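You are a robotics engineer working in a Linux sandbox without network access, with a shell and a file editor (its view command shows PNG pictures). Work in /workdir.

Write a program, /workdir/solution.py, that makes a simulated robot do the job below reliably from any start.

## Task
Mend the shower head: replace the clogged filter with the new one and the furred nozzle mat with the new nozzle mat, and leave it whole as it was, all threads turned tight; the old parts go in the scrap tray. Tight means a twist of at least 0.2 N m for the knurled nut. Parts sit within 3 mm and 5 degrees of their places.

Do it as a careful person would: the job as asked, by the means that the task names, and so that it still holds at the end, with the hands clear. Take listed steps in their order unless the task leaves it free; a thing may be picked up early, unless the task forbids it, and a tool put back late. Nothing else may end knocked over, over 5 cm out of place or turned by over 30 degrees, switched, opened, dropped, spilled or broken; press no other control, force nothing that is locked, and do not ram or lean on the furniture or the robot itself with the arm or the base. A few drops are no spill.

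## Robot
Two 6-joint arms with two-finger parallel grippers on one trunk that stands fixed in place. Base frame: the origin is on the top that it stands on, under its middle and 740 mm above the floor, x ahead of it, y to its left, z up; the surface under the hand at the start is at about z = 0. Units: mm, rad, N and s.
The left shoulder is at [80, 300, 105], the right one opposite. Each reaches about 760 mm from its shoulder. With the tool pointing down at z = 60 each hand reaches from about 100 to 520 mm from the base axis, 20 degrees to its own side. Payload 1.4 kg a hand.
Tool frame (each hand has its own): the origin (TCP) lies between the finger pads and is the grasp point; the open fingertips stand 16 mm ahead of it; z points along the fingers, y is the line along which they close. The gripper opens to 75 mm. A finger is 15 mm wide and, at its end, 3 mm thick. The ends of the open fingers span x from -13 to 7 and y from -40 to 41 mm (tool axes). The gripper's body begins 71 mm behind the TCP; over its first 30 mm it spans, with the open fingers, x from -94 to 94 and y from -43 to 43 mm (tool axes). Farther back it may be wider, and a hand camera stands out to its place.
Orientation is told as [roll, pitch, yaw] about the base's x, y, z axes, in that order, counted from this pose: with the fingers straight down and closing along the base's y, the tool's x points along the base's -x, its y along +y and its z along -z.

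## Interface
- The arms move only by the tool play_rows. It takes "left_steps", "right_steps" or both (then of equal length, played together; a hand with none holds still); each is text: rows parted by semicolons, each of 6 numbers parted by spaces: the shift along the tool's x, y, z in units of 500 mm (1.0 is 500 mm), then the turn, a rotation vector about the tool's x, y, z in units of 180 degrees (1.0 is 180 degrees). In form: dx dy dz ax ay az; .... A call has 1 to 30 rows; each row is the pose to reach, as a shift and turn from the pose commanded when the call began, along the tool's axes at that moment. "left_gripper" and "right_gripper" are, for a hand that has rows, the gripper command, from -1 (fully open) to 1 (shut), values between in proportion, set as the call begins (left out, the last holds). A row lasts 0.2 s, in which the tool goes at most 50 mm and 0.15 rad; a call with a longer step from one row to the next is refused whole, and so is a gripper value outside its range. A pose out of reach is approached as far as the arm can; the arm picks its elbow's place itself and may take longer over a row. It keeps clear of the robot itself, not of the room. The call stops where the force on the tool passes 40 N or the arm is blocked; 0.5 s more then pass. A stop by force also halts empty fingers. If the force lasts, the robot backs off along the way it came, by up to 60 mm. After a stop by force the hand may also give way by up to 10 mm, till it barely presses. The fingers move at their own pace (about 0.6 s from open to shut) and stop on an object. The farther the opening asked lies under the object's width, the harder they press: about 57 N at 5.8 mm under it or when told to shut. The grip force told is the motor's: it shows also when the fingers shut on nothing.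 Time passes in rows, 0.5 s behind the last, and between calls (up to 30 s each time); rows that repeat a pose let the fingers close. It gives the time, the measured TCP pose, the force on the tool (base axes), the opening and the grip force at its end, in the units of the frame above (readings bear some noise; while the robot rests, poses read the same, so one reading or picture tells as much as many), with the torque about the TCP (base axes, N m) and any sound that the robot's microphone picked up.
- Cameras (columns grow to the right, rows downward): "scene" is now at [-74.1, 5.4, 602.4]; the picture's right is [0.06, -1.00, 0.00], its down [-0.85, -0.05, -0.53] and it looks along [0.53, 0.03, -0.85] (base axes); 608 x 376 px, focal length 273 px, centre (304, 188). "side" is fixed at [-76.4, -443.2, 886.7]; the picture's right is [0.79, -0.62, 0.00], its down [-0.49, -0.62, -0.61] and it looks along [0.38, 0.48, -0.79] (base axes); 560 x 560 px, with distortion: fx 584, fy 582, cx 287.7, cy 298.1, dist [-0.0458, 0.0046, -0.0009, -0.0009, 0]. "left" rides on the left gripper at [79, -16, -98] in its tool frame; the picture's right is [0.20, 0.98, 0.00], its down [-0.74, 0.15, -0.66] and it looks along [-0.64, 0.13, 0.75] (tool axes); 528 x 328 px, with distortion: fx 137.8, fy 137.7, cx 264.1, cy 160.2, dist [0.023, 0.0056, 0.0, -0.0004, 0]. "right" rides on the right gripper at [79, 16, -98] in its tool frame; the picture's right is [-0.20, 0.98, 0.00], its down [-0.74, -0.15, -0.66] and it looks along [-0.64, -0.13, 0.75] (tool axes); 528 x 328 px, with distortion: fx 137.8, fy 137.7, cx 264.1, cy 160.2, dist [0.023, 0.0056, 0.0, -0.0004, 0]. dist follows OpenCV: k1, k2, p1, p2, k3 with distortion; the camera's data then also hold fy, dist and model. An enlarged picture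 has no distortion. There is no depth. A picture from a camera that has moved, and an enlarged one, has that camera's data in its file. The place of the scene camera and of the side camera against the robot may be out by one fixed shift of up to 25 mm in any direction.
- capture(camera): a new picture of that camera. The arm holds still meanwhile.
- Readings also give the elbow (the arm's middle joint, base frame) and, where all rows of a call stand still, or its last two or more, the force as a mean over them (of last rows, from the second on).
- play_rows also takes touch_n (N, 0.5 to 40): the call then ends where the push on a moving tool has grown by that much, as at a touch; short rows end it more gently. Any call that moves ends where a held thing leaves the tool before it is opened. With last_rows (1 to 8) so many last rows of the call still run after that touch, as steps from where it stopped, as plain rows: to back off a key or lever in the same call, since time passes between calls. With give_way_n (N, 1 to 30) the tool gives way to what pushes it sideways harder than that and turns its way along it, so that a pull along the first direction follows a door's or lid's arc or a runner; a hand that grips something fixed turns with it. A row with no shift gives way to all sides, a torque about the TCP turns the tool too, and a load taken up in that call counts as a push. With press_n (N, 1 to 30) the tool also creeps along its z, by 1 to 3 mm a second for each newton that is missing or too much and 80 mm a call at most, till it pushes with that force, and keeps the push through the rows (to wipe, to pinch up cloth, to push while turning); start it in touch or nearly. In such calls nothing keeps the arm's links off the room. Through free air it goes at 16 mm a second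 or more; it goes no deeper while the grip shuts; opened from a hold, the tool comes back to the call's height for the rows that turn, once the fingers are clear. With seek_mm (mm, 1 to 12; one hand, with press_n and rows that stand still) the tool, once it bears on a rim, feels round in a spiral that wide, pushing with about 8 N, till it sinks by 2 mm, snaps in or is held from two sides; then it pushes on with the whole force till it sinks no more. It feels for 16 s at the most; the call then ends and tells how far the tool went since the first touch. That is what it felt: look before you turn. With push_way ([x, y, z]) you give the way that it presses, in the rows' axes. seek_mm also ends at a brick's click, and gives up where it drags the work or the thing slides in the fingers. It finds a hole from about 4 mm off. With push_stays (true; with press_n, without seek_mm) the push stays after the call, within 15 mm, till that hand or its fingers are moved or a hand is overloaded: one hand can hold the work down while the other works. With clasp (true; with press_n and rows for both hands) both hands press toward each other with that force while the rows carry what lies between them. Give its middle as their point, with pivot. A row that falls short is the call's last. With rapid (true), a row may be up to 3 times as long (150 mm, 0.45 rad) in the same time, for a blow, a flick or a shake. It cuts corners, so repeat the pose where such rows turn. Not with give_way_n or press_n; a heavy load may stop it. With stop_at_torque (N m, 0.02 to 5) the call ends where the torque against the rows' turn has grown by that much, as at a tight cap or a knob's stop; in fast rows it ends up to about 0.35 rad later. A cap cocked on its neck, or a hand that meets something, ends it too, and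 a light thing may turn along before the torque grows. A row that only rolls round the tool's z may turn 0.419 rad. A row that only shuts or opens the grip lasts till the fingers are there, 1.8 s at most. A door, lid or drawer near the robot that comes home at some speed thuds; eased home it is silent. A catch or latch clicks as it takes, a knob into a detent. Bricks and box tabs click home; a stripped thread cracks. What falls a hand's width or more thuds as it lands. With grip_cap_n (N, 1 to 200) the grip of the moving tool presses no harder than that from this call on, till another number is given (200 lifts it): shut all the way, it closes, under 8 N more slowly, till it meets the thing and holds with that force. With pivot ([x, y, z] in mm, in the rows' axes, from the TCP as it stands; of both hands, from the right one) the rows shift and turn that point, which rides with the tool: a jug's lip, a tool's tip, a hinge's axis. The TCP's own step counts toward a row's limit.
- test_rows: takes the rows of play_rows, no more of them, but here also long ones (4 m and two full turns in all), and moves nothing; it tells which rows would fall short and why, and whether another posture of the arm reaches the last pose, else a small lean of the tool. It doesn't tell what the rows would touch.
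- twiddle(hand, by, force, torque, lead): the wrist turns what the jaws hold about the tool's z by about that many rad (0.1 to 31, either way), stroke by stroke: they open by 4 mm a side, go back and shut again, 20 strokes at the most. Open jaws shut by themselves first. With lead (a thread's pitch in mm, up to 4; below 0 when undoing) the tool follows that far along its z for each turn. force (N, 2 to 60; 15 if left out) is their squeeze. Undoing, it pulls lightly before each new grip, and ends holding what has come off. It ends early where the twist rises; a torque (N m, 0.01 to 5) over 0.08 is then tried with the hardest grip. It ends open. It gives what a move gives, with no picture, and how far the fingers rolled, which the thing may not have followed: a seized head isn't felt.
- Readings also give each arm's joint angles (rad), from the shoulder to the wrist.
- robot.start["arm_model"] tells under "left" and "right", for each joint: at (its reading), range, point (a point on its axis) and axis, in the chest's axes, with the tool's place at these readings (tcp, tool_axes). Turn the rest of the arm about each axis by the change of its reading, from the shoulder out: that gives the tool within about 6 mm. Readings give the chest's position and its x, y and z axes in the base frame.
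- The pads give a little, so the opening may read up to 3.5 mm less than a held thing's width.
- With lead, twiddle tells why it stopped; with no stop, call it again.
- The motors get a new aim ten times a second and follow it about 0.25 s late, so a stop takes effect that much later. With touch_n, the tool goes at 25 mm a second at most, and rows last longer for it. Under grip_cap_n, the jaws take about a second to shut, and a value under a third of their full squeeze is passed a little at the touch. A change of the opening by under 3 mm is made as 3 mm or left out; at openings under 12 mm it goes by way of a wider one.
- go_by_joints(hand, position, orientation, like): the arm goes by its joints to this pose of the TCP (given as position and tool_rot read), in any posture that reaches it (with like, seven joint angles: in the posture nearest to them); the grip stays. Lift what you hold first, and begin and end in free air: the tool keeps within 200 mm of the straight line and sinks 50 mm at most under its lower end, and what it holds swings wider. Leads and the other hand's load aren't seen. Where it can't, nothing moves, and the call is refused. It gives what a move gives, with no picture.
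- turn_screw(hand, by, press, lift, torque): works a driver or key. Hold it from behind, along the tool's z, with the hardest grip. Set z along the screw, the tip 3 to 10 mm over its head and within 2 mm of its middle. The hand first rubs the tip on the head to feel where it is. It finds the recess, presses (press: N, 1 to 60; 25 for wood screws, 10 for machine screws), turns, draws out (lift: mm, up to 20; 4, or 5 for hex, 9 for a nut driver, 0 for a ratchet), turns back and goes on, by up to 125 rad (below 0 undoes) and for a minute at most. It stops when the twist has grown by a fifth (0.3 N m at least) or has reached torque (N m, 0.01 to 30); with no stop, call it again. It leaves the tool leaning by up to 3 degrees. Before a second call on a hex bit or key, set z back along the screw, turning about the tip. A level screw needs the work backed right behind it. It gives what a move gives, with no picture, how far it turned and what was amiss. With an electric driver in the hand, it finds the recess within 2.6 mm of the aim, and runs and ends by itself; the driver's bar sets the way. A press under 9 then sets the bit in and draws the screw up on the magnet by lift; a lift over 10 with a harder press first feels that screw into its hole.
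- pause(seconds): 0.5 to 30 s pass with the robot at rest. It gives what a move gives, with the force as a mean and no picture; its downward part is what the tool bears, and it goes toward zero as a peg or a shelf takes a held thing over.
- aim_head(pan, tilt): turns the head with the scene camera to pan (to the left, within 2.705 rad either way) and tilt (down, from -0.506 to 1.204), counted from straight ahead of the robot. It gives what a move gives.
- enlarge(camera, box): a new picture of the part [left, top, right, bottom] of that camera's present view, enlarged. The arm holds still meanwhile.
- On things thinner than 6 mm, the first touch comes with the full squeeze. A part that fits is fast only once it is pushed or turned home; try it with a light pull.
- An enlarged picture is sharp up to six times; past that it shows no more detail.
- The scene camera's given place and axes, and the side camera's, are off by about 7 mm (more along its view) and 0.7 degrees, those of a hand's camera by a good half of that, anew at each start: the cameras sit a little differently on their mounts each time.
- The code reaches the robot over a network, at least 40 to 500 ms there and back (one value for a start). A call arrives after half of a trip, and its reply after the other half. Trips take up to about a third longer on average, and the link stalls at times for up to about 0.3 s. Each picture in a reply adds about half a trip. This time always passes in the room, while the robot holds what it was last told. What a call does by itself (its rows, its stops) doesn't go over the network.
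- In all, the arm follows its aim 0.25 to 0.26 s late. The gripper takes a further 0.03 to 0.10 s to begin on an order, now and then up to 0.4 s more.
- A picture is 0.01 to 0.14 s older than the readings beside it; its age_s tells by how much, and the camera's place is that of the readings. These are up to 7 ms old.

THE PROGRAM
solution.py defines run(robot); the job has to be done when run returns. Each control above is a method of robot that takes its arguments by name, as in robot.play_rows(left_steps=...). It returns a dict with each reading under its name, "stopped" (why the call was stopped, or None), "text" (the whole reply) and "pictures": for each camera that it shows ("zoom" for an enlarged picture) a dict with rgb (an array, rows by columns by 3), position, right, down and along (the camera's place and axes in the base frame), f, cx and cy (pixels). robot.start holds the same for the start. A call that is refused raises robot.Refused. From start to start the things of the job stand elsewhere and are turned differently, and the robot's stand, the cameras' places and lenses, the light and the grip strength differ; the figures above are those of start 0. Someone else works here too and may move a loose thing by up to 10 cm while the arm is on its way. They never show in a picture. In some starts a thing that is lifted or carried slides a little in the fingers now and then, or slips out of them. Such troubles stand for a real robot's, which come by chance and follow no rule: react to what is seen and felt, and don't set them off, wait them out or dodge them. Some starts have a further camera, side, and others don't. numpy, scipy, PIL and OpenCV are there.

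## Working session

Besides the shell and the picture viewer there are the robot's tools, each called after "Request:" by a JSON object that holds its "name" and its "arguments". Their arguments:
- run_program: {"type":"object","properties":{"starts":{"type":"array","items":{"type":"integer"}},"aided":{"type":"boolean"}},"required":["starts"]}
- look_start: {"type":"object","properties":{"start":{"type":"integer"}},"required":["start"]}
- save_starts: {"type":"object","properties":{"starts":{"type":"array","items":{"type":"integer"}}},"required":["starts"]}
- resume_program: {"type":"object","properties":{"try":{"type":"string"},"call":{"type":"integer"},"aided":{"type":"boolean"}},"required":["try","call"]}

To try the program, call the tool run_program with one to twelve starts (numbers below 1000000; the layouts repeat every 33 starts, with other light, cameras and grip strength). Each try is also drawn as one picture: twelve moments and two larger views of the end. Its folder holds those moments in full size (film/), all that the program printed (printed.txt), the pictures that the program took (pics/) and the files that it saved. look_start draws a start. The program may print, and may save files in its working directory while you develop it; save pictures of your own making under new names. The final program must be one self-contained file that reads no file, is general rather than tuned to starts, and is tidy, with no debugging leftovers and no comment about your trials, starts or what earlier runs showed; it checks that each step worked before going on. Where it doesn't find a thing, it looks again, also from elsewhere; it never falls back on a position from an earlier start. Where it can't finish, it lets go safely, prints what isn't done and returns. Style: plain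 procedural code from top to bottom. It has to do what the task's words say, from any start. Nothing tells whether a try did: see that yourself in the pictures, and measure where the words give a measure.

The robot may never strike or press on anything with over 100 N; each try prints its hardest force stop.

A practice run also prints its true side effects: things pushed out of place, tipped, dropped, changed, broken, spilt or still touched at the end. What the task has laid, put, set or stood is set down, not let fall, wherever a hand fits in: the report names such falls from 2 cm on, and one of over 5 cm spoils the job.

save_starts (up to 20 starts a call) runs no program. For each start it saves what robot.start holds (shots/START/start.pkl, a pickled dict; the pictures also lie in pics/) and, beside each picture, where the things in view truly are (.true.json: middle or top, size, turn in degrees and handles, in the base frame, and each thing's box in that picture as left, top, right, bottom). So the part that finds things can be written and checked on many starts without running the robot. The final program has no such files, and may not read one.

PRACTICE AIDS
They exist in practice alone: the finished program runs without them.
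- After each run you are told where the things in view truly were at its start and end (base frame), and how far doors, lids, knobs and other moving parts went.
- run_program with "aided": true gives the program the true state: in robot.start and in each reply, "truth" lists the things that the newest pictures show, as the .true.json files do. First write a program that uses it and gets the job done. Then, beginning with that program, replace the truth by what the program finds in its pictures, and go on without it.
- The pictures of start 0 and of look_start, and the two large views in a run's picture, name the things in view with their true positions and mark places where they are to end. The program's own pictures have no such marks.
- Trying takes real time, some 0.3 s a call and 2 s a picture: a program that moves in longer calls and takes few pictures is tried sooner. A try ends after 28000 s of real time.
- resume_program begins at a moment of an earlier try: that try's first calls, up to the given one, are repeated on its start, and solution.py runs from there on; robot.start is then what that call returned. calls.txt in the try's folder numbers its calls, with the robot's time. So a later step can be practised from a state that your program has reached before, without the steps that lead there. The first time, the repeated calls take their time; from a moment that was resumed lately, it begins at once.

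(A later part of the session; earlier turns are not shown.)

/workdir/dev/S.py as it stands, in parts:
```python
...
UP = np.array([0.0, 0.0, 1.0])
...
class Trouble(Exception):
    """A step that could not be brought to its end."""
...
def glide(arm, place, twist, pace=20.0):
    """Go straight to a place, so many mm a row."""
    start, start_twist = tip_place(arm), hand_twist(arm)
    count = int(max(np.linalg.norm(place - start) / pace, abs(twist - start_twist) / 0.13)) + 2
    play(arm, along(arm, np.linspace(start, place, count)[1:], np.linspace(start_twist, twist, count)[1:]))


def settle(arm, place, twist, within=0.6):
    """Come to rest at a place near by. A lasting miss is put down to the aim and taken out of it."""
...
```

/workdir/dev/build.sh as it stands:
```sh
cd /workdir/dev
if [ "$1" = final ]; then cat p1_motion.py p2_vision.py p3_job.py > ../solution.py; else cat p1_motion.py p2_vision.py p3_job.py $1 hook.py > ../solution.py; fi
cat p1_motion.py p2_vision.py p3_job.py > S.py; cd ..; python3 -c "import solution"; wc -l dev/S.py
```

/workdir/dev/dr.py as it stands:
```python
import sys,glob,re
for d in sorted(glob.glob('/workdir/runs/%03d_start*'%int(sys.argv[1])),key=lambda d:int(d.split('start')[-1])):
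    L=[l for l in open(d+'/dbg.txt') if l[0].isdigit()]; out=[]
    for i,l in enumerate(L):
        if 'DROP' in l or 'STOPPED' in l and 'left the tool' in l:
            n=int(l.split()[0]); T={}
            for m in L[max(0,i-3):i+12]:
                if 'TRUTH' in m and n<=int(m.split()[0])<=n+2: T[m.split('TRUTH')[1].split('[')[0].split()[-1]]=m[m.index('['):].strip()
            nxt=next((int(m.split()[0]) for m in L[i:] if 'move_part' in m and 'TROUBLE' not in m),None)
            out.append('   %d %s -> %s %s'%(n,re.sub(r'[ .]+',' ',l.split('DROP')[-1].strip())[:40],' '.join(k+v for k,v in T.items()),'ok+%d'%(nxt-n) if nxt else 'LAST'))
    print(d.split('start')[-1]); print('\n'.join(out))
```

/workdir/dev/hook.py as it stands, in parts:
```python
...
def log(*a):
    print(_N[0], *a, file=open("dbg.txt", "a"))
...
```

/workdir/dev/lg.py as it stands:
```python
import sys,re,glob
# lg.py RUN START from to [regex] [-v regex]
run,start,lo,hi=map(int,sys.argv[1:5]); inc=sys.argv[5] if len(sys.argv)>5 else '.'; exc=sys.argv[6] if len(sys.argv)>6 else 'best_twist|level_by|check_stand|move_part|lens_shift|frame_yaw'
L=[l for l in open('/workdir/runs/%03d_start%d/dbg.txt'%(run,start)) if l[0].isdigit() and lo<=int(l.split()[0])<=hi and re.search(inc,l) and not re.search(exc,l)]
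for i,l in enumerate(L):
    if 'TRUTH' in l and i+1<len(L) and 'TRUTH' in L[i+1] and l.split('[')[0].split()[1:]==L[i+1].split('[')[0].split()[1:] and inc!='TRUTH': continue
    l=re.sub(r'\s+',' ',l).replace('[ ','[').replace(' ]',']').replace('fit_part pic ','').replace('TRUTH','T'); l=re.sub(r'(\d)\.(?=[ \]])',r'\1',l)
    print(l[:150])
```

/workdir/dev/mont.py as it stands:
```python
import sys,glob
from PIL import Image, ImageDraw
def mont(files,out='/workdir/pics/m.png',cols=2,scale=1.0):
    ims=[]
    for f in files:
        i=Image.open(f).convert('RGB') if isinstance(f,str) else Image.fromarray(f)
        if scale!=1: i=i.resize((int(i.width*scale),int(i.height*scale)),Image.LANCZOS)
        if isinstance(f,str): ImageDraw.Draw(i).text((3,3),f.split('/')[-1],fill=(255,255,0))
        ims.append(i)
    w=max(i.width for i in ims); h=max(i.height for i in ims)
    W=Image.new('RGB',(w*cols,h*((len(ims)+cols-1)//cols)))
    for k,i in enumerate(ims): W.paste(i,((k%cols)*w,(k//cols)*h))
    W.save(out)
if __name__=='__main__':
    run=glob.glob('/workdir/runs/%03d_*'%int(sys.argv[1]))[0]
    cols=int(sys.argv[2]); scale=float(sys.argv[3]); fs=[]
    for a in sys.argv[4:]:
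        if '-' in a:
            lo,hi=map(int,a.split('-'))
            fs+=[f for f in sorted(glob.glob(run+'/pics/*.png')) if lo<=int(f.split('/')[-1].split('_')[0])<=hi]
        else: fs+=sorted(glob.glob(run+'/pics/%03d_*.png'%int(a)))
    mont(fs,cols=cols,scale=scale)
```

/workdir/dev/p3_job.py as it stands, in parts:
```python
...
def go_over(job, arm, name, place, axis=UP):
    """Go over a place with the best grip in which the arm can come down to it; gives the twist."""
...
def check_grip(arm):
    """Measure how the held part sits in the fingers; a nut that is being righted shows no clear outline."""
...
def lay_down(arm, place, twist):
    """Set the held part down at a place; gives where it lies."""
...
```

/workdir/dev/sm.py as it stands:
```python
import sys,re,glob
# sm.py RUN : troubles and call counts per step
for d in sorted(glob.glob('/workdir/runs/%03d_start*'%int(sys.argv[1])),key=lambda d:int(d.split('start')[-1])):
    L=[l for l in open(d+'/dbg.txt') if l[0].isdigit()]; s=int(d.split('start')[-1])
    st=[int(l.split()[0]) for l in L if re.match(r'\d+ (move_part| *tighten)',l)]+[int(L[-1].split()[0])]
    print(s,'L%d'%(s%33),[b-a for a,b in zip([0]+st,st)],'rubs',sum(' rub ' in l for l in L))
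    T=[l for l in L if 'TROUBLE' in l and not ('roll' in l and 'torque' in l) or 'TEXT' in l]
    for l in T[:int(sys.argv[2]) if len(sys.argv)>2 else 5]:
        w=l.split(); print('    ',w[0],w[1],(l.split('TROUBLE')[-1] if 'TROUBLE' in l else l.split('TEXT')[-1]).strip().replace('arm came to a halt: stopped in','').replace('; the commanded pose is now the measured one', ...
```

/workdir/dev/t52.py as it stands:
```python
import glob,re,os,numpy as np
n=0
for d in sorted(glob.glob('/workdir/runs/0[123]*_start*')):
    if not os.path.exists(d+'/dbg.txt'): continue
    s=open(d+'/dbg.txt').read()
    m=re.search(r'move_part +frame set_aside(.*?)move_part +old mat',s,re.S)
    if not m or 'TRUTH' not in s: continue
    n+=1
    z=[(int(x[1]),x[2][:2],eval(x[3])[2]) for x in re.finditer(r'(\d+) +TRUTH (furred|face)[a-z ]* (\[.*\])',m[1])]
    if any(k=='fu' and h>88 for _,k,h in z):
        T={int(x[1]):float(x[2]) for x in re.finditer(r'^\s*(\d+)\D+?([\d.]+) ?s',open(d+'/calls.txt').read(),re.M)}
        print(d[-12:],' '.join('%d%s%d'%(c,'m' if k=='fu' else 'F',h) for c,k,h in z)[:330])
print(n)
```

```bash
cd /workdir/dev && python3 sm.py 35 8 | cut -c1-200; python3 t52.py | tail -4 | cut -c1-250; cat x3.py; cp S.py S_run035.py; python3 dr.py 35 | tail -30 | cut -c1-200
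```

```text
71 L5 [32, 112, 37, 32, 32, 90, 47, 39, 31, 68] rubs 3
     287 grasp the fingers do not get down beside the new filter
79 L13 [46, 110, 34, 34, 33, 50, 42, 38, 33, 67] rubs 1
80 L14 [32, 114, 37, 33, 31, 87, 45, 39, 34, 72] rubs 4
81 L15 [53, 137, 39, 34, 31, 51, 46, 37, 30, 70] rubs 3
     153 roll the right  row 11 (right hand): the held thing left the tool
82 L16 [32, 114, 39, 36, 33, 46, 81, 44, 33, 69] rubs 4
83 L17 [32, 118, 32, 32, 32, 46, 46, 39, 36, 67] rubs 2
84 L18 [32, 112, 40, 38, 35, 49, 40, 37, 33, 68] rubs 2
85 L19 [39, 117, 35, 43, 32, 44, 78, 40, 29, 75] rubs 2
87 L21 [39, 112, 36, 31, 33, 86, 76, 56, 34, 66] rubs 5
     426 pick_up the right  row 4 (right hand): the held thing left the tool
89 L23 [32, 113, 53, 43, 30, 79, 41, 51, 60, 73] rubs 6
     156 take_off the left  row 9 (left hand): the held thing left the tool
     462 TEXT ['heard: thud']
     462 start_nut the left  row 14 (left hand): the held thing left the tool
90 L24 [39, 111, 39, 35, 35, 82, 74, 38, 37, 68] rubs 2
91 L25 [32, 121, 40, 33, 34, 82, 85, 47, 33, 69] rubs 4
/035_start85 167F110 167m106 168F109 168m101 169F110 169m100 170F113 170m86 171F117 172F120 173F121 174F120 175F123 176F139 179F185 181F27 182F25 183F22 184F18 185F15 186F12 187F10 188F9 190F8
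/035_start87 160m85 162F109 162m106 163F110 163m107 164F111 164m106 165F114 165m105 166F115 166m103 167F117 167m86 168F118 169F122 170F121 171F143 174F55 176F30 177F26 178F23 179F21 180F16 181F13 182F10 183F9 186F8
/035_start90 160F89 160m85 162F89 162m85 163F110 163m106 164m101 165F111 165m101 166F113 166m86 167F116 168F112 169F113 170F112 171F116 172F118 173F137 176F69 177F45 179F23 180F22 181F18 182F16 183F13 184F9 186F8
84


# ---- experiment: let parts fall on the way
import random as _rd
_DROP = dict(left=None)
_play, _move = play, move_part
def play(arm, postures, opening=None, **limits):
    if arm['held'] and _DROP['left'] is not None and opening is None and not limits and len(postures) > 3:
        pts = np.array([arm['aim'][0]] + [chain(arm, j)[0] for j in postures])
        d = np.cumsum(np.linalg.norm(np.diff(pts, axis=0), axis=1))
        if np.linalg.norm(pts[-1] - pts[0]) > 12:
            if d[-1] > _DROP['left']:
                k = np.searchsorted(d, _DROP['left']); _DROP['left'] = None
                _play(arm, postures[:k + 1]); log('DROP', arm['held'], tip_place(arm).round())
                _play(arm, [postures[k]] * 2, reading(arm, 'opening') + 10); _play(arm, [postures[k]] * 2, 0)
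                raise Trouble("dropped")
            _DROP['left'] -= d[-1]
    _play(arm, postures, opening, **limits)
def move_part(job, name, put):
    _DROP['left'] = _rd.uniform(15, 330) if _rd.random() < 0.7 else None
    _move(job, name, put)
    _DROP['left'] = None
71

79

80

81
   153 153 STOPPED stopped in row 11 (right han -> nut[298, -171, 112, -17, 0] ok+37
82

83

84

85

87
   426 426 STOPPED stopped in row 4 (right hand -> frame[421, -435, 8, -155, 0] ok+43
89
   156 156 STOPPED stopped in row 9 (left hand) -> frame[273, 60, 89, -88, 0] mat[273, 61, 85, -86, 0] ok+42
   462 462 STOPPED stopped in row 14 (left hand -> nut[269, 178, 8, -11, 0] LAST
90

91
```

```bash
cd /workdir/dev && cat > x5.py <<'EOF'


# ---- experiment: the mat lies under the frame, unknown to the job
_move, _DONE = move_part, []
def move_part(job, name, put):
    if name == "old mat" and not _DONE:
        _DONE.append(1)
        _move(job, "old mat", set_aside)
        p = job["places"].pop("old mat")
        def cover(job, arm):
            twist = go_over(job, arm, "frame", p); check_grip(arm)
            glide(arm, p + 24 * UP, twist, 10); settle(arm, p + 22 * UP, twist)
            job["places"]["frame"] = lay_down(arm, p + 3 * UP, twist)
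        _move(job, "frame", cover)
        job["stack"].append("old mat"); log("STAGED")
    if name == "new filter": raise Trouble("enough")
    _move(job, name, put)
EOF
sh build.sh x5.py
```

```text
1500 dev/S.py
```

Request:
{"name": "run_program", "arguments": {"starts": [71,28,8,13,22], "aided": true}}

```text
start 71: the program ran to its end; ended at 886 s after 434 calls; force stops 0; side effects: none; picture: runs/036_start71/film.png
truly, at the start (base frame, mm): new filter middle [228.0, 147.0, 5.0], turned -35.0 degrees; new nozzle mat middle [144.0, 12.0, 8.0], turned -29.0 degrees; face frame middle [278.0, -110.0, 89.0], turned -95.0 degrees; knurled nut middle [278.0, -110.0, 105.0], turned -95.0 degrees; furred nozzle mat middle [278.0, -110.0, 85.0], turned -95.0 degrees; scrap tray top [345.0, -370.0, 4.0], turned -70.0 degrees; scrap tray middle [345.0, -370.0, 13.0], turned -70.0 degrees; shower head leaflet middle [620.0, -165.0, 133.0], turned -92.0 degrees
truly, at the end (base frame, mm): new filter middle [228.0, 147.0, 5.0], turned -35.0 degrees; new nozzle mat middle [144.0, 12.0, 8.0], turned -29.0 degrees; face frame middle [39.0, -507.0, 8.0], turned 119.0 degrees; knurled nut middle [218.0, -237.0, 8.0], turned -25.0 degrees; clogged filter middle [322.0, -313.0, 9.0], turned -136.0 degrees; furred nozzle mat middle [350.0, -391.0, 12.0], turned -74.0 degrees; scrap tray top [345.0, -370.0, 4.0], turned -70.0 degrees; scrap tray middle [345.0, -370.0, 13.0], turned -70.0 degrees; shower head leaflet middle [620.0, -165.0, 133.0], turned -92.0 degrees
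Not done: fitting the new filter, fitting the new mat, refitting the frame, tightening the nut, because enough.

start 28: the program ran to its end; ended at 717 s after 376 calls; force stops 0; side effects: none; picture: runs/036_start28/film.png
truly, at the start (base frame, mm): new filter middle [223.0, -303.0, 5.0], turned -41.0 degrees; new nozzle mat middle [108.0, 139.0, 8.0], turned -36.0 degrees; face frame middle [297.0, -150.0, 89.0], turned -45.0 degrees; knurled nut middle [297.0, -150.0, 105.0], turned -45.0 degrees; furred nozzle mat middle [297.0, -150.0, 85.0], turned -45.0 degrees; scrap tray top [456.0, -365.0, 4.0], turned -71.0 degrees; scrap tray middle [456.0, -365.0, 13.0], turned -71.0 degrees; shower head leaflet middle [444.0, 25.0, 133.0], turned -51.0 degrees
truly, at the end (base frame, mm): new filter middle [223.0, -303.0, 5.0], turned -41.0 degrees; new nozzle mat middle [108.0, 139.0, 8.0], turned -36.0 degrees; face frame middle [327.0, -480.0, 8.0], turned -119.0 degrees; knurled nut middle [300.0, -371.0, 8.0], turned -22.0 degrees; clogged filter middle [441.0, -304.0, 9.0], turned -78.0 degrees; furred nozzle mat middle [463.0, -388.0, 12.0], turned -39.0 degrees; scrap tray top [456.0, -365.0, 4.0], turned -71.0 degrees; scrap tray middle [456.0, -365.0, 13.0], turned -71.0 degrees; shower head leaflet middle [444.0, 25.0, 133.0], turned -51.0 degrees
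Not done: fitting the new filter, fitting the new mat, refitting the frame, tightening the nut, because enough.

start 8: the program ran to its end; ended at 835 s after 412 calls; force stops 0; side effects: none; picture: runs/036_start8/film.png
truly, at the start (base frame, mm): new filter middle [118.0, -111.0, 5.0], turned 17.0 degrees; new nozzle mat middle [304.0, -139.0, 8.0], turned 125.0 degrees; face frame middle [186.0, 10.0, 89.0], turned 94.0 degrees; knurled nut middle [186.0, 10.0, 105.0], turned 94.0 degrees; furred nozzle mat middle [186.0, 10.0, 85.0], turned 94.0 degrees; scrap tray top [307.0, 192.0, 4.0], turned 119.0 degrees; scrap tray middle [307.0, 192.0, 13.0], turned 119.0 degrees
truly, at the end (base frame, mm): new filter middle [118.0, -111.0, 5.0], turned 17.0 degrees; new nozzle mat middle [304.0, -139.0, 8.0], turned 125.0 degrees; face frame middle [243.0, 521.0, 8.0], turned -160.0 degrees; knurled nut middle [167.0, 150.0, 8.0], turned 179.0 degrees; clogged filter middle [338.0, 140.0, 9.0], turned 27.0 degrees; furred nozzle mat middle [295.0, 214.0, 12.0], turned 70.0 degrees; scrap tray top [307.0, 192.0, 4.0], turned 119.0 degrees; scrap tray middle [307.0, 192.0, 13.0], turned 119.0 degrees
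Not done: fitting the new filter, fitting the new mat, refitting the frame, tightening the nut, because enough.

start 13: the program ran to its end; ended at 784 s after 418 calls; force stops 0; side effects: none; picture: runs/036_start13/film.png
truly, at the start (base frame, mm): new filter middle [244.0, -75.0, 5.0], turned 122.0 degrees; new nozzle mat middle [251.0, -330.0, 8.0], turned 31.0 degrees; face frame middle [347.0, -217.0, 89.0], turned -44.0 degrees; knurled nut middle [347.0, -217.0, 105.0], turned -44.0 degrees; furred nozzle mat middle [347.0, -217.0, 85.0], turned -44.0 degrees; scrap tray top [477.0, -463.0, 4.0], turned -21.0 degrees; scrap tray middle [477.0, -463.0, 13.0], turned -21.0 degrees; shower head leaflet middle [513.0, -61.0, 133.0], turned -43.0 degrees
truly, at the end (base frame, mm): new filter middle [244.0, -75.0, 5.0], turned 122.0 degrees; new nozzle mat middle [251.0, -330.0, 8.0], turned 31.0 degrees; face frame middle [373.0, -615.0, 8.0], turned -103.0 degrees; knurled nut middle [213.0, -168.0, 8.0], turned 28.0 degrees; clogged filter middle [419.0, -440.0, 9.0], turned -12.0 degrees; furred nozzle mat middle [499.0, -470.0, 12.0], turned -91.0 degrees; scrap tray top [477.0, -463.0, 4.0], turned -21.0 degrees; scrap tray middle [477.0, -463.0, 13.0], turned -21.0 degrees; shower head leaflet middle [513.0, -61.0, 133.0], turned -43.0 degrees
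Not done: fitting the new filter, fitting the new mat, refitting the frame, tightening the nut, because enough.

start 22: the program ran to its end; ended at 806 s after 402 calls; force stops 0; side effects: none; picture: runs/036_start22/film.png
truly, at the start (base frame, mm): new filter middle [302.0, -113.0, 5.0], turned 4.0 degrees; new nozzle mat middle [227.0, -367.0, 8.0], turned -142.0 degrees; face frame middle [125.0, -123.0, 89.0], turned 88.0 degrees; knurled nut middle [125.0, -123.0, 105.0], turned 88.0 degrees; furred nozzle mat middle [125.0, -123.0, 85.0], turned 88.0 degrees; scrap tray top [226.0, 109.0, 4.0], turned 86.0 degrees; scrap tray middle [226.0, 109.0, 13.0], turned 86.0 degrees
truly, at the end (base frame, mm): new filter middle [302.0, -113.0, 5.0], turned 4.0 degrees; new nozzle mat middle [227.0, -367.0, 8.0], turned -142.0 degrees; face frame middle [350.0, -477.0, 8.0], turned -35.0 degrees; knurled nut middle [278.0, -224.0, 8.0], turned 99.0 degrees; clogged filter middle [218.0, 48.0, 9.0], turned 166.0 degrees; furred nozzle mat middle [226.0, 134.0, 12.0], turned 43.0 degrees; scrap tray top [226.0, 109.0, 4.0], turned 86.0 degrees; scrap tray middle [226.0, 109.0, 13.0], turned 86.0 degrees
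Not done: fitting the new filter, fitting the new mat, refitting the frame, tightening the nut, because enough.
```

```bash
cd /workdir/dev && python3 sm.py 36 8 | cut -c1-160; sed -i 's/_rd.random() < 0.7/_rd.random() < (0.9 if name == "nut" else 0.4)/' x3.py && sh build.sh x3.py
```

```text
8 L8 [32, 111, 37, 197, 31, 0, 0] rubs 0
     252 grasp the fingers did not get the old mat
     408 move_part enough
13 L13 [46, 111, 33, 188, 36, 0, 0] rubs 0
     270 grasp the fingers did not get the old mat
     414 move_part enough
22 L22 [39, 111, 33, 184, 30, 0, 0] rubs 0
     260 grasp the fingers did not get the old mat
     397 move_part enough
28 L28 [39, 110, 38, 152, 33, 0, 0] rubs 0
     261 grasp the fingers did not get the old mat
     372 move_part enough
71 L5 [32, 110, 37, 218, 33, 0, 0] rubs 0
     250 grasp the fingers did not get the old mat
     430 move_part enough
1500 dev/S.py
```

Request:
{"name": "run_program", "arguments": {"starts": [0,7,12,16,20,29,30,31,32,4], "aided": true}}

```text
start 0: the program ran to its end; ended at 1441 s after 688 calls; force stops 0; side effects: none; picture: runs/037_start0/film.png
truly, at the start (base frame, mm): new filter middle [228.0, 116.0, 5.0], turned 20.0 degrees; new nozzle mat middle [418.0, 229.0, 8.0], turned -94.0 degrees; face frame middle [283.0, -13.0, 89.0], turned -90.0 degrees; knurled nut middle [283.0, -13.0, 105.0], turned -90.0 degrees; furred nozzle mat middle [283.0, -13.0, 85.0], turned -90.0 degrees; scrap tray top [300.0, -274.0, 4.0], turned -117.0 degrees; scrap tray middle [300.0, -274.0, 13.0], turned -117.0 degrees; shower head leaflet middle [619.0, 89.0, 133.0], turned -94.0 degrees
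truly, at the end (base frame, mm): new filter middle [283.0, -13.0, 73.0], turned 6.0 degrees; new nozzle mat middle [283.0, -13.0, 85.0], turned -151.0 degrees; face frame middle [283.0, -14.0, 89.0], turned -90.0 degrees; knurled nut middle [283.0, -13.0, 105.0], turned 98.0 degrees; clogged filter middle [330.0, -216.0, 9.0], turned -161.0 degrees; furred nozzle mat middle [292.0, -296.0, 12.0], turned -140.0 degrees; scrap tray top [301.0, -275.0, 4.0], turned -117.0 degrees; scrap tray middle [301.0, -275.0, 13.0], turned -117.0 degrees; shower head leaflet middle [619.0, 89.0, 133.0], turned -94.0 degrees
The shower head is mended.

start 7: the program ran to its end; ended at 1520 s after 650 calls; force stops 0; side effects: rose old mat was dropped, not set down; rose old filter was dropped, not set down; picture: runs/037_start7/film.png
truly, at the start (base frame, mm): new filter middle [118.0, -54.0, 5.0], turned -20.0 degrees; new nozzle mat middle [120.0, 123.0, 8.0], turned 139.0 degrees; face frame middle [256.0, -42.0, 89.0], turned -89.0 degrees; knurled nut middle [256.0, -42.0, 105.0], turned -89.0 degrees; furred nozzle mat middle [256.0, -42.0, 85.0], turned -89.0 degrees; scrap tray top [326.0, -253.0, 4.0], turned -86.0 degrees; scrap tray middle [326.0, -253.0, 13.0], turned -86.0 degrees; shower head leaflet middle [596.0, -25.0, 133.0], turned -91.0 degrees
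truly, at the end (base frame, mm): 
Not done: fitting the new filter, fitting the new mat, refitting the frame, tightening the nut, because the new filter is not where it was thought to be.

start 12: the program ran to its end; ended at 1554 s after 1107 calls; force stops 0; side effects: none; picture: runs/037_start12/film.png
truly, at the start (base frame, mm): new filter middle [137.0, -117.0, 5.0], turned 83.0 degrees; new nozzle mat middle [224.0, -27.0, 8.0], turned -149.0 degrees; face frame middle [348.0, -181.0, 89.0], turned -43.0 degrees; knurled nut middle [348.0, -181.0, 105.0], turned -43.0 degrees; furred nozzle mat middle [348.0, -181.0, 85.0], turned -43.0 degrees; scrap tray top [474.0, -342.0, 4.0], turned -4.0 degrees; scrap tray middle [474.0, -342.0, 13.0], turned -4.0 degrees; shower head leaflet middle [520.0, 127.0, 133.0], turned -53.0 degrees
truly, at the end (base frame, mm): 
Not done: fitting the new filter, fitting the new mat, refitting the frame, tightening the nut, because the left arm does not reach the place of the new filter.

start 16: the program ran to its end; ended at 1431 s after 646 calls; force stops 0; side effects: none; picture: runs/037_start16/film.png
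truly, at the start (base frame, mm): new filter middle [245.0, 47.0, 5.0], turned 132.0 degrees; new nozzle mat middle [425.0, 269.0, 8.0], turned -42.0 degrees; face frame middle [289.0, -63.0, 89.0], turned -91.0 degrees; knurled nut middle [289.0, -63.0, 105.0], turned -91.0 degrees; furred nozzle mat middle [289.0, -63.0, 85.0], turned -91.0 degrees; scrap tray top [272.0, -328.0, 4.0], turned -75.0 degrees; scrap tray middle [272.0, -328.0, 13.0], turned -75.0 degrees; shower head leaflet middle [521.0, -147.0, 133.0], turned -94.0 degrees
truly, at the end (base frame, mm): new filter middle [289.0, -63.0, 73.0], turned -31.0 degrees; new nozzle mat middle [289.0, -63.0, 85.0], turned 149.0 degrees; face frame middle [290.0, -63.0, 89.0], turned -91.0 degrees; knurled nut middle [289.0, -63.0, 105.0], turned 111.0 degrees; clogged filter middle [286.0, -389.0, 9.0], turned 19.0 degrees; furred nozzle mat middle [268.0, -305.0, 12.0], turned -135.0 degrees; scrap tray top [272.0, -328.0, 4.0], turned -75.0 degrees; scrap tray middle [272.0, -328.0, 13.0], turned -75.0 degrees; shower head leaflet middle [521.0, -147.0, 133.0], turned -94.0 degrees
The shower head is mended.

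start 20: the program ran to its end; ended at 1452 s after 744 calls; force stops 0; side effects: none; picture: runs/037_start20/film.png
truly, at the start (base frame, mm): new filter middle [268.0, -110.0, 5.0], turned -115.0 degrees; new nozzle mat middle [310.0, 172.0, 8.0], turned -24.0 degrees; face frame middle [202.0, -52.0, 89.0], turned -96.0 degrees; knurled nut middle [202.0, -52.0, 105.0], turned -96.0 degrees; furred nozzle mat middle [202.0, -52.0, 85.0], turned -96.0 degrees; scrap tray top [245.0, -288.0, 4.0], turned -115.0 degrees; scrap tray middle [245.0, -288.0, 13.0], turned -115.0 degrees; shower head leaflet middle [540.0, -61.0, 133.0], turned -102.0 degrees
truly, at the end (base frame, mm): new filter middle [203.0, -52.0, 73.0], turned 176.0 degrees; new nozzle mat middle [203.0, -53.0, 85.0], turned -97.0 degrees; face frame middle [202.0, -52.0, 89.0], turned -96.0 degrees; knurled nut middle [202.0, -52.0, 105.0], turned -105.0 degrees; clogged filter middle [267.0, -232.0, 9.0], turned -176.0 degrees; furred nozzle mat middle [232.0, -313.0, 12.0], turned -157.0 degrees; scrap tray top [245.0, -288.0, 4.0], turned -115.0 degrees; scrap tray middle [245.0, -288.0, 13.0], turned -115.0 degrees; shower head leaflet middle [540.0, -61.0, 133.0], turned -102.0 degrees
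The shower head is mended.

start 29: the program ran to its end; ended at 1313 s after 702 calls; force stops 0; side effects: none; picture: runs/037_start29/film.png
truly, at the start (base frame, mm): new filter middle [416.0, 163.0, 5.0], turned -133.0 degrees; new nozzle mat middle [211.0, 146.0, 8.0], turned -63.0 degrees; face frame middle [273.0, -7.0, 89.0], turned -86.0 degrees; knurled nut middle [273.0, -7.0, 105.0], turned -86.0 degrees; furred nozzle mat middle [273.0, -7.0, 85.0], turned -86.0 degrees; scrap tray top [349.0, -237.0, 4.0], turned -79.0 degrees; scrap tray middle [349.0, -237.0, 13.0], turned -79.0 degrees; shower head leaflet middle [638.0, -53.0, 133.0], turned -90.0 degrees
truly, at the end (base frame, mm): new filter middle [273.0, -8.0, 73.0], turned 54.0 degrees; new nozzle mat middle [272.0, -8.0, 85.0], turned -86.0 degrees; face frame middle [272.0, -8.0, 89.0], turned -86.0 degrees; knurled nut middle [273.0, -7.0, 105.0], turned 82.0 degrees; clogged filter middle [335.0, -177.0, 9.0], turned -143.0 degrees; furred nozzle mat middle [353.0, -260.0, 12.0], turned -42.0 degrees; scrap tray top [349.0, -238.0, 4.0], turned -79.0 degrees; scrap tray middle [349.0, -238.0, 13.0], turned -79.0 degrees
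The shower head is mended.

start 30: the program ran to its end; ended at 1660 s after 780 calls; force stops 0; side effects: none; picture: runs/037_start30/film.png
truly, at the start (base frame, mm): new filter middle [128.0, 16.0, 5.0], turned -104.0 degrees; new nozzle mat middle [288.0, 171.0, 8.0], turned -66.0 degrees; face frame middle [250.0, -47.0, 89.0], turned -92.0 degrees; knurled nut middle [250.0, -47.0, 105.0], turned -92.0 degrees; furred nozzle mat middle [250.0, -47.0, 85.0], turned -92.0 degrees; scrap tray top [261.0, -260.0, 4.0], turned -120.0 degrees; scrap tray middle [261.0, -260.0, 13.0], turned -120.0 degrees; shower head leaflet middle [543.0, -61.0, 133.0], turned -91.0 degrees
truly, at the end (base frame, mm): new filter middle [249.0, -46.0, 73.0], turned -79.0 degrees; new nozzle mat middle [249.0, -47.0, 85.0], turned -151.0 degrees; face frame middle [249.0, -47.0, 89.0], turned -91.0 degrees; knurled nut middle [250.0, -47.0, 105.0], turned 12.0 degrees; clogged filter middle [290.0, -210.0, 9.0], turned -20.0 degrees; furred nozzle mat middle [249.0, -277.0, 12.0], turned -135.0 degrees; scrap tray top [261.0, -260.0, 4.0], turned -120.0 degrees; scrap tray middle [261.0, -260.0, 13.0], turned -120.0 degrees; shower head leaflet middle [543.0, -61.0, 133.0], turned -91.0 degrees
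The shower head is mended.

start 31: the program ran to its end; ended at 1112 s after 604 calls; force stops 0; side effects: none; picture: runs/037_start31/film.png
truly, at the start (base frame, mm): new filter middle [65.0, 148.0, 5.0], turned -55.0 degrees; new nozzle mat middle [295.0, 255.0, 8.0], turned -52.0 degrees; face frame middle [260.0, 44.0, 89.0], turned -96.0 degrees; knurled nut middle [260.0, 44.0, 105.0], turned -96.0 degrees; furred nozzle mat middle [260.0, 44.0, 85.0], turned -96.0 degrees; scrap tray top [290.0, -158.0, 4.0], turned -86.0 degrees; scrap tray middle [290.0, -158.0, 13.0], turned -86.0 degrees; shower head leaflet middle [623.0, 123.0, 133.0], turned -99.0 degrees
truly, at the end (base frame, mm): new filter middle [261.0, 44.0, 73.0], turned -7.0 degrees; new nozzle mat middle [260.0, 44.0, 85.0], turned -97.0 degrees; face frame middle [261.0, 44.0, 89.0], turned -96.0 degrees; knurled nut middle [260.0, 44.0, 105.0], turned -120.0 degrees; clogged filter middle [284.0, -97.0, 9.0], turned -156.0 degrees; furred nozzle mat middle [294.0, -181.0, 12.0], turned -130.0 degrees; scrap tray top [290.0, -158.0, 4.0], turned -86.0 degrees; scrap tray middle [290.0, -158.0, 13.0], turned -86.0 degrees; shower head leaflet middle [623.0, 123.0, 133.0], turned -99.0 degrees
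The shower head is mended.

start 32: the program ran to its end; ended at 1677 s after 757 calls; force stops 0; side effects: none; picture: runs/037_start32/film.png
truly, at the start (base frame, mm): new filter middle [377.0, 231.0, 5.0], turned 166.0 degrees; new nozzle mat middle [225.0, 162.0, 8.0], turned -42.0 degrees; face frame middle [251.0, -43.0, 89.0], turned -90.0 degrees; knurled nut middle [251.0, -43.0, 105.0], turned -90.0 degrees; furred nozzle mat middle [251.0, -43.0, 85.0], turned -90.0 degrees; scrap tray top [240.0, -323.0, 4.0], turned -68.0 degrees; scrap tray middle [240.0, -323.0, 13.0], turned -68.0 degrees; shower head leaflet middle [562.0, -182.0, 133.0], turned -102.0 degrees
truly, at the end (base frame, mm): new filter middle [250.0, -43.0, 73.0], turned 42.0 degrees; new nozzle mat middle [251.0, -43.0, 85.0], turned -150.0 degrees; face frame middle [251.0, -43.0, 89.0], turned 32.0 degrees; knurled nut middle [251.0, -43.0, 105.0], turned 109.0 degrees; clogged filter middle [260.0, -382.0, 9.0], turned -95.0 degrees; furred nozzle mat middle [235.0, -305.0, 12.0], turned -140.0 degrees; scrap tray top [244.0, -324.0, 4.0], turned -70.0 degrees; scrap tray middle [244.0, -324.0, 13.0], turned -70.0 degrees; shower head leaflet middle [562.0, -182.0, 133.0], turned -102.0 degrees
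The shower head is mended.

start 4: the program ran to its end; ended at 2174 s after 1085 calls; force stops 0; side effects: rose old filter was dropped, not set down; picture: runs/037_start4/film.png
truly, at the start (base frame, mm): new filter middle [151.0, 172.0, 5.0], turned 106.0 degrees; new nozzle mat middle [290.0, 336.0, 8.0], turned 125.0 degrees; face frame middle [278.0, 64.0, 89.0], turned -94.0 degrees; knurled nut middle [278.0, 64.0, 105.0], turned -94.0 degrees; furred nozzle mat middle [278.0, 64.0, 85.0], turned -94.0 degrees; scrap tray top [242.0, -193.0, 4.0], turned -104.0 degrees; scrap tray middle [242.0, -193.0, 13.0], turned -104.0 degrees; shower head leaflet middle [598.0, 94.0, 133.0], turned -100.0 degrees
truly, at the end (base frame, mm): new filter middle [278.0, 64.0, 73.0], turned 89.0 degrees; new nozzle mat middle [277.0, 64.0, 85.0], turned 86.0 degrees; face frame middle [278.0, 64.0, 89.0], turned -94.0 degrees; knurled nut middle [278.0, 64.0, 105.0], turned 120.0 degrees; clogged filter middle [255.0, -138.0, 9.0], turned -117.0 degrees; furred nozzle mat middle [236.0, -216.0, 12.0], turned -126.0 degrees; scrap tray top [242.0, -193.0, 4.0], turned -104.0 degrees; scrap tray middle [242.0, -193.0, 13.0], turned -104.0 degrees; shower head leaflet middle [598.0, 94.0, 133.0], turned -100.0 degrees
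The shower head is mended.
```

```bash
cd /workdir/dev && python3 dr.py 37 | cut -c1-170; python3 sm.py 37 30 | grep -v "dropped\|thud" | cut -c1-130 | head -70
```

```text
0
   168 frame [ 269 -168 109 ] -> frame[267, -128, 26, -109, 18] ok+78
   259 old mat [ 281 -196 123 ] -> mat[290, -200, 33, -117, 0] ok+45
   356 new filter [254 25 128 ] -> filter[263, 11, 73, -30, 0] ok+95
4
   150 nut [288 84 122 ] -> nut[284, 145, 12, 54, 152] frame[277, 64, 89, -94, 0] mat[277, 64, 85, -94, 0] ok+344
   460 460 STOPPED stopped in row 7 (left hand) -> nut[298, 229, 8, 153, 0] ok+34
   513 frame [292 66 125 ] -> frame[281, 57, 102, -87, 15] mat[277, 64, 85, -90, 0] ok+83
   615 old mat [ 264 -162 112 ] -> mat[266, -157, 22, -114, 11] ok+84
   711 old filter [ 244 -180 120 ] -> filter[247, -174, 12, -119, 0] ok+43
   770 new filter [183 151 138 ] -> filter[170, 150, 5, 111, 0] ok+48
   880 frame [438 271 74 ] -> frame[428, 267, 8, -17, 0] ok+47
   943 nut [303 119 124 ] -> nut[288, 116, 96, 160, 0] mat[277, 64, 85, 85, 0] LAST
7
   137 nut [ 254 -201 120 ] -> nut[268, -194, 12, -35, 0] tray[327, -253, 13, -86, 0] ok+40
   225 old mat [ 305 -283 127 ] -> mat[323, -279, 12, -136, 0] ok+40
   277 old filter [ 305 -240 139 ] -> filter[324, -235, 12, -126, 0] ok+42
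   337 new filter [124 -64 203 ] -> filter[132, -96, 5, 83, 180] LAST
12
   184 frame [ 324 -343 77 ] -> frame[298, -344, 17, -72, 8] nut[254, -310, 8, 21, 0] ok+74
   274 old mat [ 523 -341 48 ] -> mat[503, -347, 12, -110, 0] ok+42
   330 old filter [ 433 -257 122 ] -> filter[392, -257, 30, -117, 180] ok+188
16
   131 nut [ 207 -171 48 ] -> nut[209, -170, 8, -22, 0] ok+34
   284 new filter [251 21 136 ] -> filter[256, 22, 5, 102, 0] ok+83
   458 frame [ 285 -549 81 ] -> frame[292, -547, 8, 179, 0] ok+61
   478 478 STOPPED stopped in row 5 (right hand -> frame[291, -546, 8, 180, 0] ok+41
   535 nut [ 205 -176 113 ] -> nut[207, -174, 8, -23, 0] LAST
20
   131 nut [203 -54 144 ] -> nut[202, -52, 112, -24, 0] ok+76
   150 150 STOPPED stopped in row 12 (right han -> nut[202, -52, 112, -28, 0] ok+57
   167 167 STOPPED stopped in row 13 (right han -> nut[202, -52, 112, -38, 0] ok+40
   538 frame [ 209 -424 45 ] -> frame[208, -431, 22, 165, 14] filter[267, -232, 9, -176, 0] ok+78
   635 nut [ 355 -444 110 ] -> nut[356, -449, 8, 50, 0] LAST
29
   146 nut [ 202 -118 128 ] -> nut[204, -112, 8, -41, 0] ok+122
   316 old mat [ 315 -147 128 ] -> mat[320, -150, 31, -107, 20] tray[349, -238, 13, -80, 0] ok+77
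30
   130 nut [ 294 -165 144 ] -> nut[262, -224, 12, -55, 0] ok+40
   293 new filter [167 61 196 ] -> filter[167, 60, 5, 11, 0] ok+53
   443 frame [ 293 -396 93 ] -> frame[281, -391, 29, -164, 21] ok+83
   543 nut [ 353 -339 204 ] -> nut[392, -345, 8, -145, 180] LAST
31
   130 nut [330 123 127 ] -> nut[342, 47, 8, -76, 0] ok+71
   495 nut [344 135 127 ] -> nut[348, 126, 8, -51, 0] LAST
32
   140 nut [ 191 -168 19 ] -> nut[193, -167, 8, -28, 0] ok+35
   196 frame [ 236 -214 98 ] -> frame[253, -179, 25, -100, 17] ok+98
   223 223 STOPPED stopped in row 4 (right hand -> frame[256, -179, 25, -99, 17] ok+71
   340 old filter [ 249 -253 119 ] -> filter[251, -247, 12, -115, 7] ok+88
   644 nut [ 195 -169 66 ] -> nut[196, -166, 8, -28, 0] LAST
0 L0 [32, 113, 101, 58, 35, 112, 84, 42, 36, 68] rubs 4
     371 grasp the fingers do not get down beside the new filter
4 L4 [53, 441, 102, 103, 55, 64, 44, 65, 84, 68] rubs 3
     182 grasp the fingers do not get down beside the nut
     224 grasp the fingers did not get the nut
     259 pick_up the nut is not where it was thought to be
     283 grasp_tumbled_nut the fingers did not get the nut
     460 go_over the left  row 7 (left hand): the held thing left the tool
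7 L7 [39, 138, 33, 55, 54, 327] rubs 0
     396 grasp the fingers did not get the new filter
     410 grasp the fingers did not get the new filter
     425 grasp the fingers did not get the new filter
     452 grasp the fingers did not get the new filter
     495 grasp the fingers did not get the new filter
     530 grasp the fingers did not get the new filter
     562 pick_up the new filter is not where it was thought to be
     614 grasp the fingers did not get the new filter
     646 pick_up the new filter is not where it was thought to be
12 L12 [46, 115, 97, 58, 202, 585] rubs 0
     366 pick_up the old filter is not where it was thought to be
     416 settle something is in the right hand's way
     542 grasp the fingers did not get the new filter
     558 pick_up the new filter is not where it was thought to be
     645 go_over the left arm does not reach the place of the new filter
     708 go_over the left arm does not reach the place of the new filter
     773 go_over the left arm does not reach the place of the new filter
     839 go_over the left arm does not reach the place of the new filter
     905 go_over the left arm does not reach the place of the new filter
     971 go_over the left arm does not reach the place of the new filter
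     1037 go_over the left arm does not reach the place of the new filter
     1103 go_over the left arm does not reach the place of the new filter
16 L16 [32, 133, 36, 33, 33, 100, 74, 78, 53, 67] rubs 2
     478 mount the right  row 5 (right hand): the held thing left the tool
20 L20 [32, 175, 37, 36, 32, 122, 85, 97, 54, 67] rubs 1
     150 roll the right  row 12 (right hand): the held thing left the tool
     167 roll the right  row 13 (right hand): the held thing left the tool
     329 pick_up the new filter is not where it was thought to be
29 L29 [32, 236, 35, 90, 33, 80, 48, 37, 36, 68] rubs 4
30 L30 [32, 138, 35, 32, 33, 76, 82, 98, 182, 66] rubs 2
31 L31 [32, 169, 35, 42, 31, 85, 45, 39, 53, 67] rubs 3
32 L32 [39, 136, 119, 33, 101, 82, 77, 42, 53, 68] rubs 1
     223 pick_up the right  row 4 (right hand): the held thing left the tool
     356 grasp the fingers do not get down beside the old filter
```

```bash
cd /workdir/dev && python3 lg.py 37 12 517 650 "" "spot |settle" | cut -c1-150 | head -60; echo; python3 lg.py 37 7 337 400 "" "spot |settle|rated" | cut -c1-150 | head -30
```

```text
518 fit_tray pic [492 -336 0] 260 arr arr -> {0.91 [496 -340 -4] -0.05} 
518 sight_tray R -> True 
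518 move_part new filter mount 
518 rated left [31 -0 0] 
518 rated right [31 -0.1 0] 
518 choose_taker R new filter -> R 
518 pick_up R new filter 
518 rated right [31 -0.1 0] 
520 go_over R new filter [154 -112 0] [0 0 1] -> -0.15 
522 filter [154 -112 4] 60 20 -> fit[206.6 -174.5 18.9] tilt[8.3 -2.7] 0.38 
522 filter [154 -112 4] 60 42.00 ASKEW -> fit[206.8 -174.2 18.6] tilt[9.4 -3.1] 0.39 
522 level_by R fit[206.6 -174.5 18.9] tilt[8.3 -2.7] 0.38 0.00 -> [206.6 -174.5 18.9] [-5.8 -1] 
522 rated right [30.4 0.3 0.2] 
525 go_over R new filter [206.6 -174.5 18.9] [-0 -0.1 1] -> 0.55 
527 filter [206.6 -174.5 4] 60 20 -> fit[211.3 -185.8 20.8] tilt[1.5 -1] 0.42 
527 filter [206.6 -174.5 4] 60 42.00 ASKEW -> fit[213.3 -179.5 10] tilt[9.8 1.2] 0.42 
527 level_by R fit[211.3 -185.8 20.8] tilt[1.5 -1] 0.42 0.00 -> [211.3 -185.8 20.8] [-5.8 -1] 
527 rated right [30.9 0.6 0] 
529 go_over R new filter [211.3 -185.8 20.8] [0 0 1] -> 0.58 
531 filter [211.3 -185.8 4] 60 20 -> fit[211.9 -186.8 24.1] tilt[0.1 -0.2] 0.44 
531 filter [211.3 -185.8 4] 60 42.00 ASKEW -> fit[214.1 -179.4 10.7] tilt[12.4 0.2] 0.43 
531 level_by R fit[211.9 -186.8 24.1] tilt[0.1 -0.2] 0.44 0.00 -> [211.9 -186.8 24.1] [-5.8 -1] 
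533 filter [211.9 -186.8 24.1] 25 8 -> fit[211.9 -186 18.2] tilt[0.4 -0.2] 0.35 
533 filter [211.9 -186.8 24.1] 25 24.00 ASKEW -> fit[213.6 -179.8 8.5] tilt[8.6 2] 0.40 
533 level_by R fit[213.6 -179.8 8.5] tilt[8.6 2] 0.40 0.00 -> [213.6 -179.8 8.5] [-5.8 -1] 
542 grasp R new filter [213.8 -180.7 10.4] 0.58 TROUBLE the fingers did not get the new filter 
542 recover new filter 
542 rated right [25.4 1.5 0] 
542 choose_taker R new filter -> R 
542 pick_up R new filter 
542 rated right [25.4 1.5 0] 
544 go_over R new filter [213.6 -179.8 0] [0 0 1] -> 1.46 
546 filter [213.6 -179.8 4] 60 20 -> fit[220.2 -174.6 -5.6] tilt[1.1 -0.5] 0.35 
546 filter [213.6 -179.8 4] 60 42.00 ASKEW -> fit[218.7 -169.3 -3.9] tilt[40.4 9.9] 0.39 
546 level_by R fit[218.7 -169.3 -3.9] tilt[40.4 9.9] 0.39 0.00 -> [218.7 -169.3 -3.9] [-5.8 -1] 
546 rated right [14.8 1.2 0.4] 
548 go_over R new filter [218.7 -169.3 -3.9] [0.2 -0.6 0.7] -> 1.19 
550 filter [218.7 -169.3 4] 60 20 -> fit[220.5 -190.3 21.5] tilt[0.8 0.5] 0.34 
550 filter [218.7 -169.3 4] 60 42.00 ASKEW -> fit[217.9 -167.2 -0.6] tilt[60.6 8.6] 0.35 
550 rated right [-13.8 1.2 0.4] 
552 go_over R new filter [218.7 -169.3 -3.9] [0.2 -0.6 0.7] -> 1.19 
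554 filter [218.7 -169.3 4] 60 20 -> fit[220.4 -190.1 21.2] tilt[0.8 0.5] 0.34 
554 filter [218.7 -169.3 4] 60 42.00 ASKEW -> fit[218.6 -174.1 -5.2] tilt[0.8 -0.2] 0.32 
554 rated right [-42.4 1.1 0.4] 
556 go_over R new filter [218.7 -169.3 -3.9] [0.2 -0.6 0.7] -> 1.08 
558 filter [218.7 -169.3 4] 60 20 -> fit[218.9 -189.8 21] tilt[0.7 0.4] 0.33 
558 filter [218.7 -169.3 4] 60 42.00 ASKEW -> fit[218.7 -173.9 -5.1] tilt[0.7 -0] 0.32 
558 pick_up R new filter TROUBLE the new filter is not where it was thought to be 
558 recover new filter 
558 find (new filter) 
581 rated left [0.2 -1.2 -0.4] 
581 choose_taker R new filter -> L 
581 pick_up L new filter 
581 rated left [0.2 -1.2 -0.4] 
645 go_over L new filter [56 396 0] [0 0 1] TROUBLE the left arm does not reach the place of the new filter 
645 recover new filter 
645 rated left [-445.2 -1.9 0] 
645 choose_taker R new filter -> L 
645 pick_up L new filter 
645 rated left [-445.2 -1.9 0] 

337 T new filter [134, -58, 204, -23, 7] 
337 DROP new filter [124 -64 203] 
338 T new filter [132, -96, 5, 83, 180] 
338 TEXT ['heard: thud'] 
339 go_over R new filter [92 -500 0] TROUBLE dropped 
339 recover new filter 
341 choose_taker R new filter -> R 
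341 pick_up R new filter 
343 go_over R new filter [123.4 -64.2 0] [0 0 1] -> -1.02 
345 filter [123.4 -64.2 4] 60 20 -> fit[122 -104.8 8.4] tilt[-1.9 -10.3] 0.46 
345 filter [123.4 -64.2 4] 60 42.00 ASKEW -> fit[122.8 -104.8 7.2] tilt[-1.5 -12.1] 0.48 
345 level_by R fit[122 -104.8 8.4] tilt[-1.9 -10.3] 0.46 0.00 -> [122 -104.8 8.4] [4.3 2.1] 
347 go_over R new filter [122 -104.8 8.4] [-0.2 0 1] -> -1.23 
349 filter [122 -104.8 4] 60 20 -> fit[120.3 -105 5.5] tilt[1 -9.1] 0.44 
349 filter [122 -104.8 4] 60 42.00 ASKEW -> fit[122.9 -105.6 3.9] tilt[-4 -22.1] 0.45 
349 level_by R fit[120.3 -105 5.5] tilt[1 -9.1] 0.44 0.00 -> [120.3 -105 5.5] [4.3 2.1] 
351 filter [120.3 -105 5.5] 25 8 -> fit[119.7 -100.9 4.1] tilt[-1.1 -0.5] 0.42 
351 filter [120.3 -105 5.5] 25 24.00 ASKEW -> fit[120.9 -101.1 4.6] tilt[-3.4 -20.9] 0.34 
351 level_by R fit[119.7 -100.9 4.1] tilt[-1.1 -0.5] 0.42 0.00 -> [119.7 -100.9 4.1] [4.3 2.1] 
359 T new filter [132, -97, 5, 83, 180] 
359 grasp R new filter [120.4 -100.8 6.2] -1.23 -> at[120.3 -100.6 6.8] F[0 -1 1] Tz-0.02 o42.0 g54 
360 T new filter [132, -97, 25, 83, 180] 
361 filter [120.8 -100.8 24.8] 12 8 -> fit[120.7 -101.3 23.2] tilt[-1.1 -0.9] 0.42 
361 filter [120.8 -100.8 24.8] 12 24.00 ASKEW -> fit[106 -99.4 34.7] tilt[-0.8 -6.1] 0.38 
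361 check_grip R -> tip[1.2 -0.5 19.5] lean[0 10.5] spin179.7 
361 set_aside R (R) 
365 T new filter [111, -498, 45, -68, 179] 
365 go_over R new filter [92 -500 0] -> -1.17 
366 filter [91.9 -498.3 44.6] 12 8 -> fit[91.1 -498.4 45] tilt[0.3 1.2] 0.40 
366 filter [91.9 -498.3 44.6] 12 24.00 ASKEW -> fit[101.6 -495.5 53.2] tilt[-3.7 -0.3] 0.40 
```

```bash
cd /workdir/dev && grep "TRUTH new filter" ../runs/037_start12/dbg.txt; python3 lg.py 37 12 558 582 | cut -c1-120 | head -30; ls ../runs/037_start12/pics | awk -F_ '$1>=558 && $1<=582' | tr '\n' ' '; python3 pc.py 37 12 3 0.6 522 527 560 561 581 7:351
```

```text
1       TRUTH new filter [137, -117, 5, 83, 0]
558 filter [218.7 -169.3 4] 60 20 -> fit[218.9 -189.8 21] tilt[0.7 0.4] 0.33 
558 filter [218.7 -169.3 4] 60 42.00 ASKEW -> fit[218.7 -173.9 -5.1] tilt[0.7 -0] 0.32 
558 pick_up R new filter TROUBLE the new filter is not where it was thought to be 
558 recover new filter 
558 find (new filter) 
560 spot new filter pic -> 
561 spot new filter pic -> 
562 spot new filter pic -> 
563 spot new filter pic -> 
564 spot new filter pic -> 
565 spot new filter pic -> 
567 spot new filter pic -> 
569 spot new filter pic -> 
571 spot new filter pic -> 
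574 spot new filter pic -> 
575 spot new filter pic -> 
577 spot new filter pic -> 
578 spot new filter pic -> 
580 spot new filter pic -> 
581 spot new filter pic -> [56 396 0] 
581 rated left [0.2 -1.2 -0.4] 
581 choose_taker R new filter -> L 
581 pick_up L new filter 
581 rated left [0.2 -1.2 -0.4] 
569_zoom.json 569_zoom.png 574_zoom.json 574_zoom.png 579_zoom.json 579_zoom.png 
```

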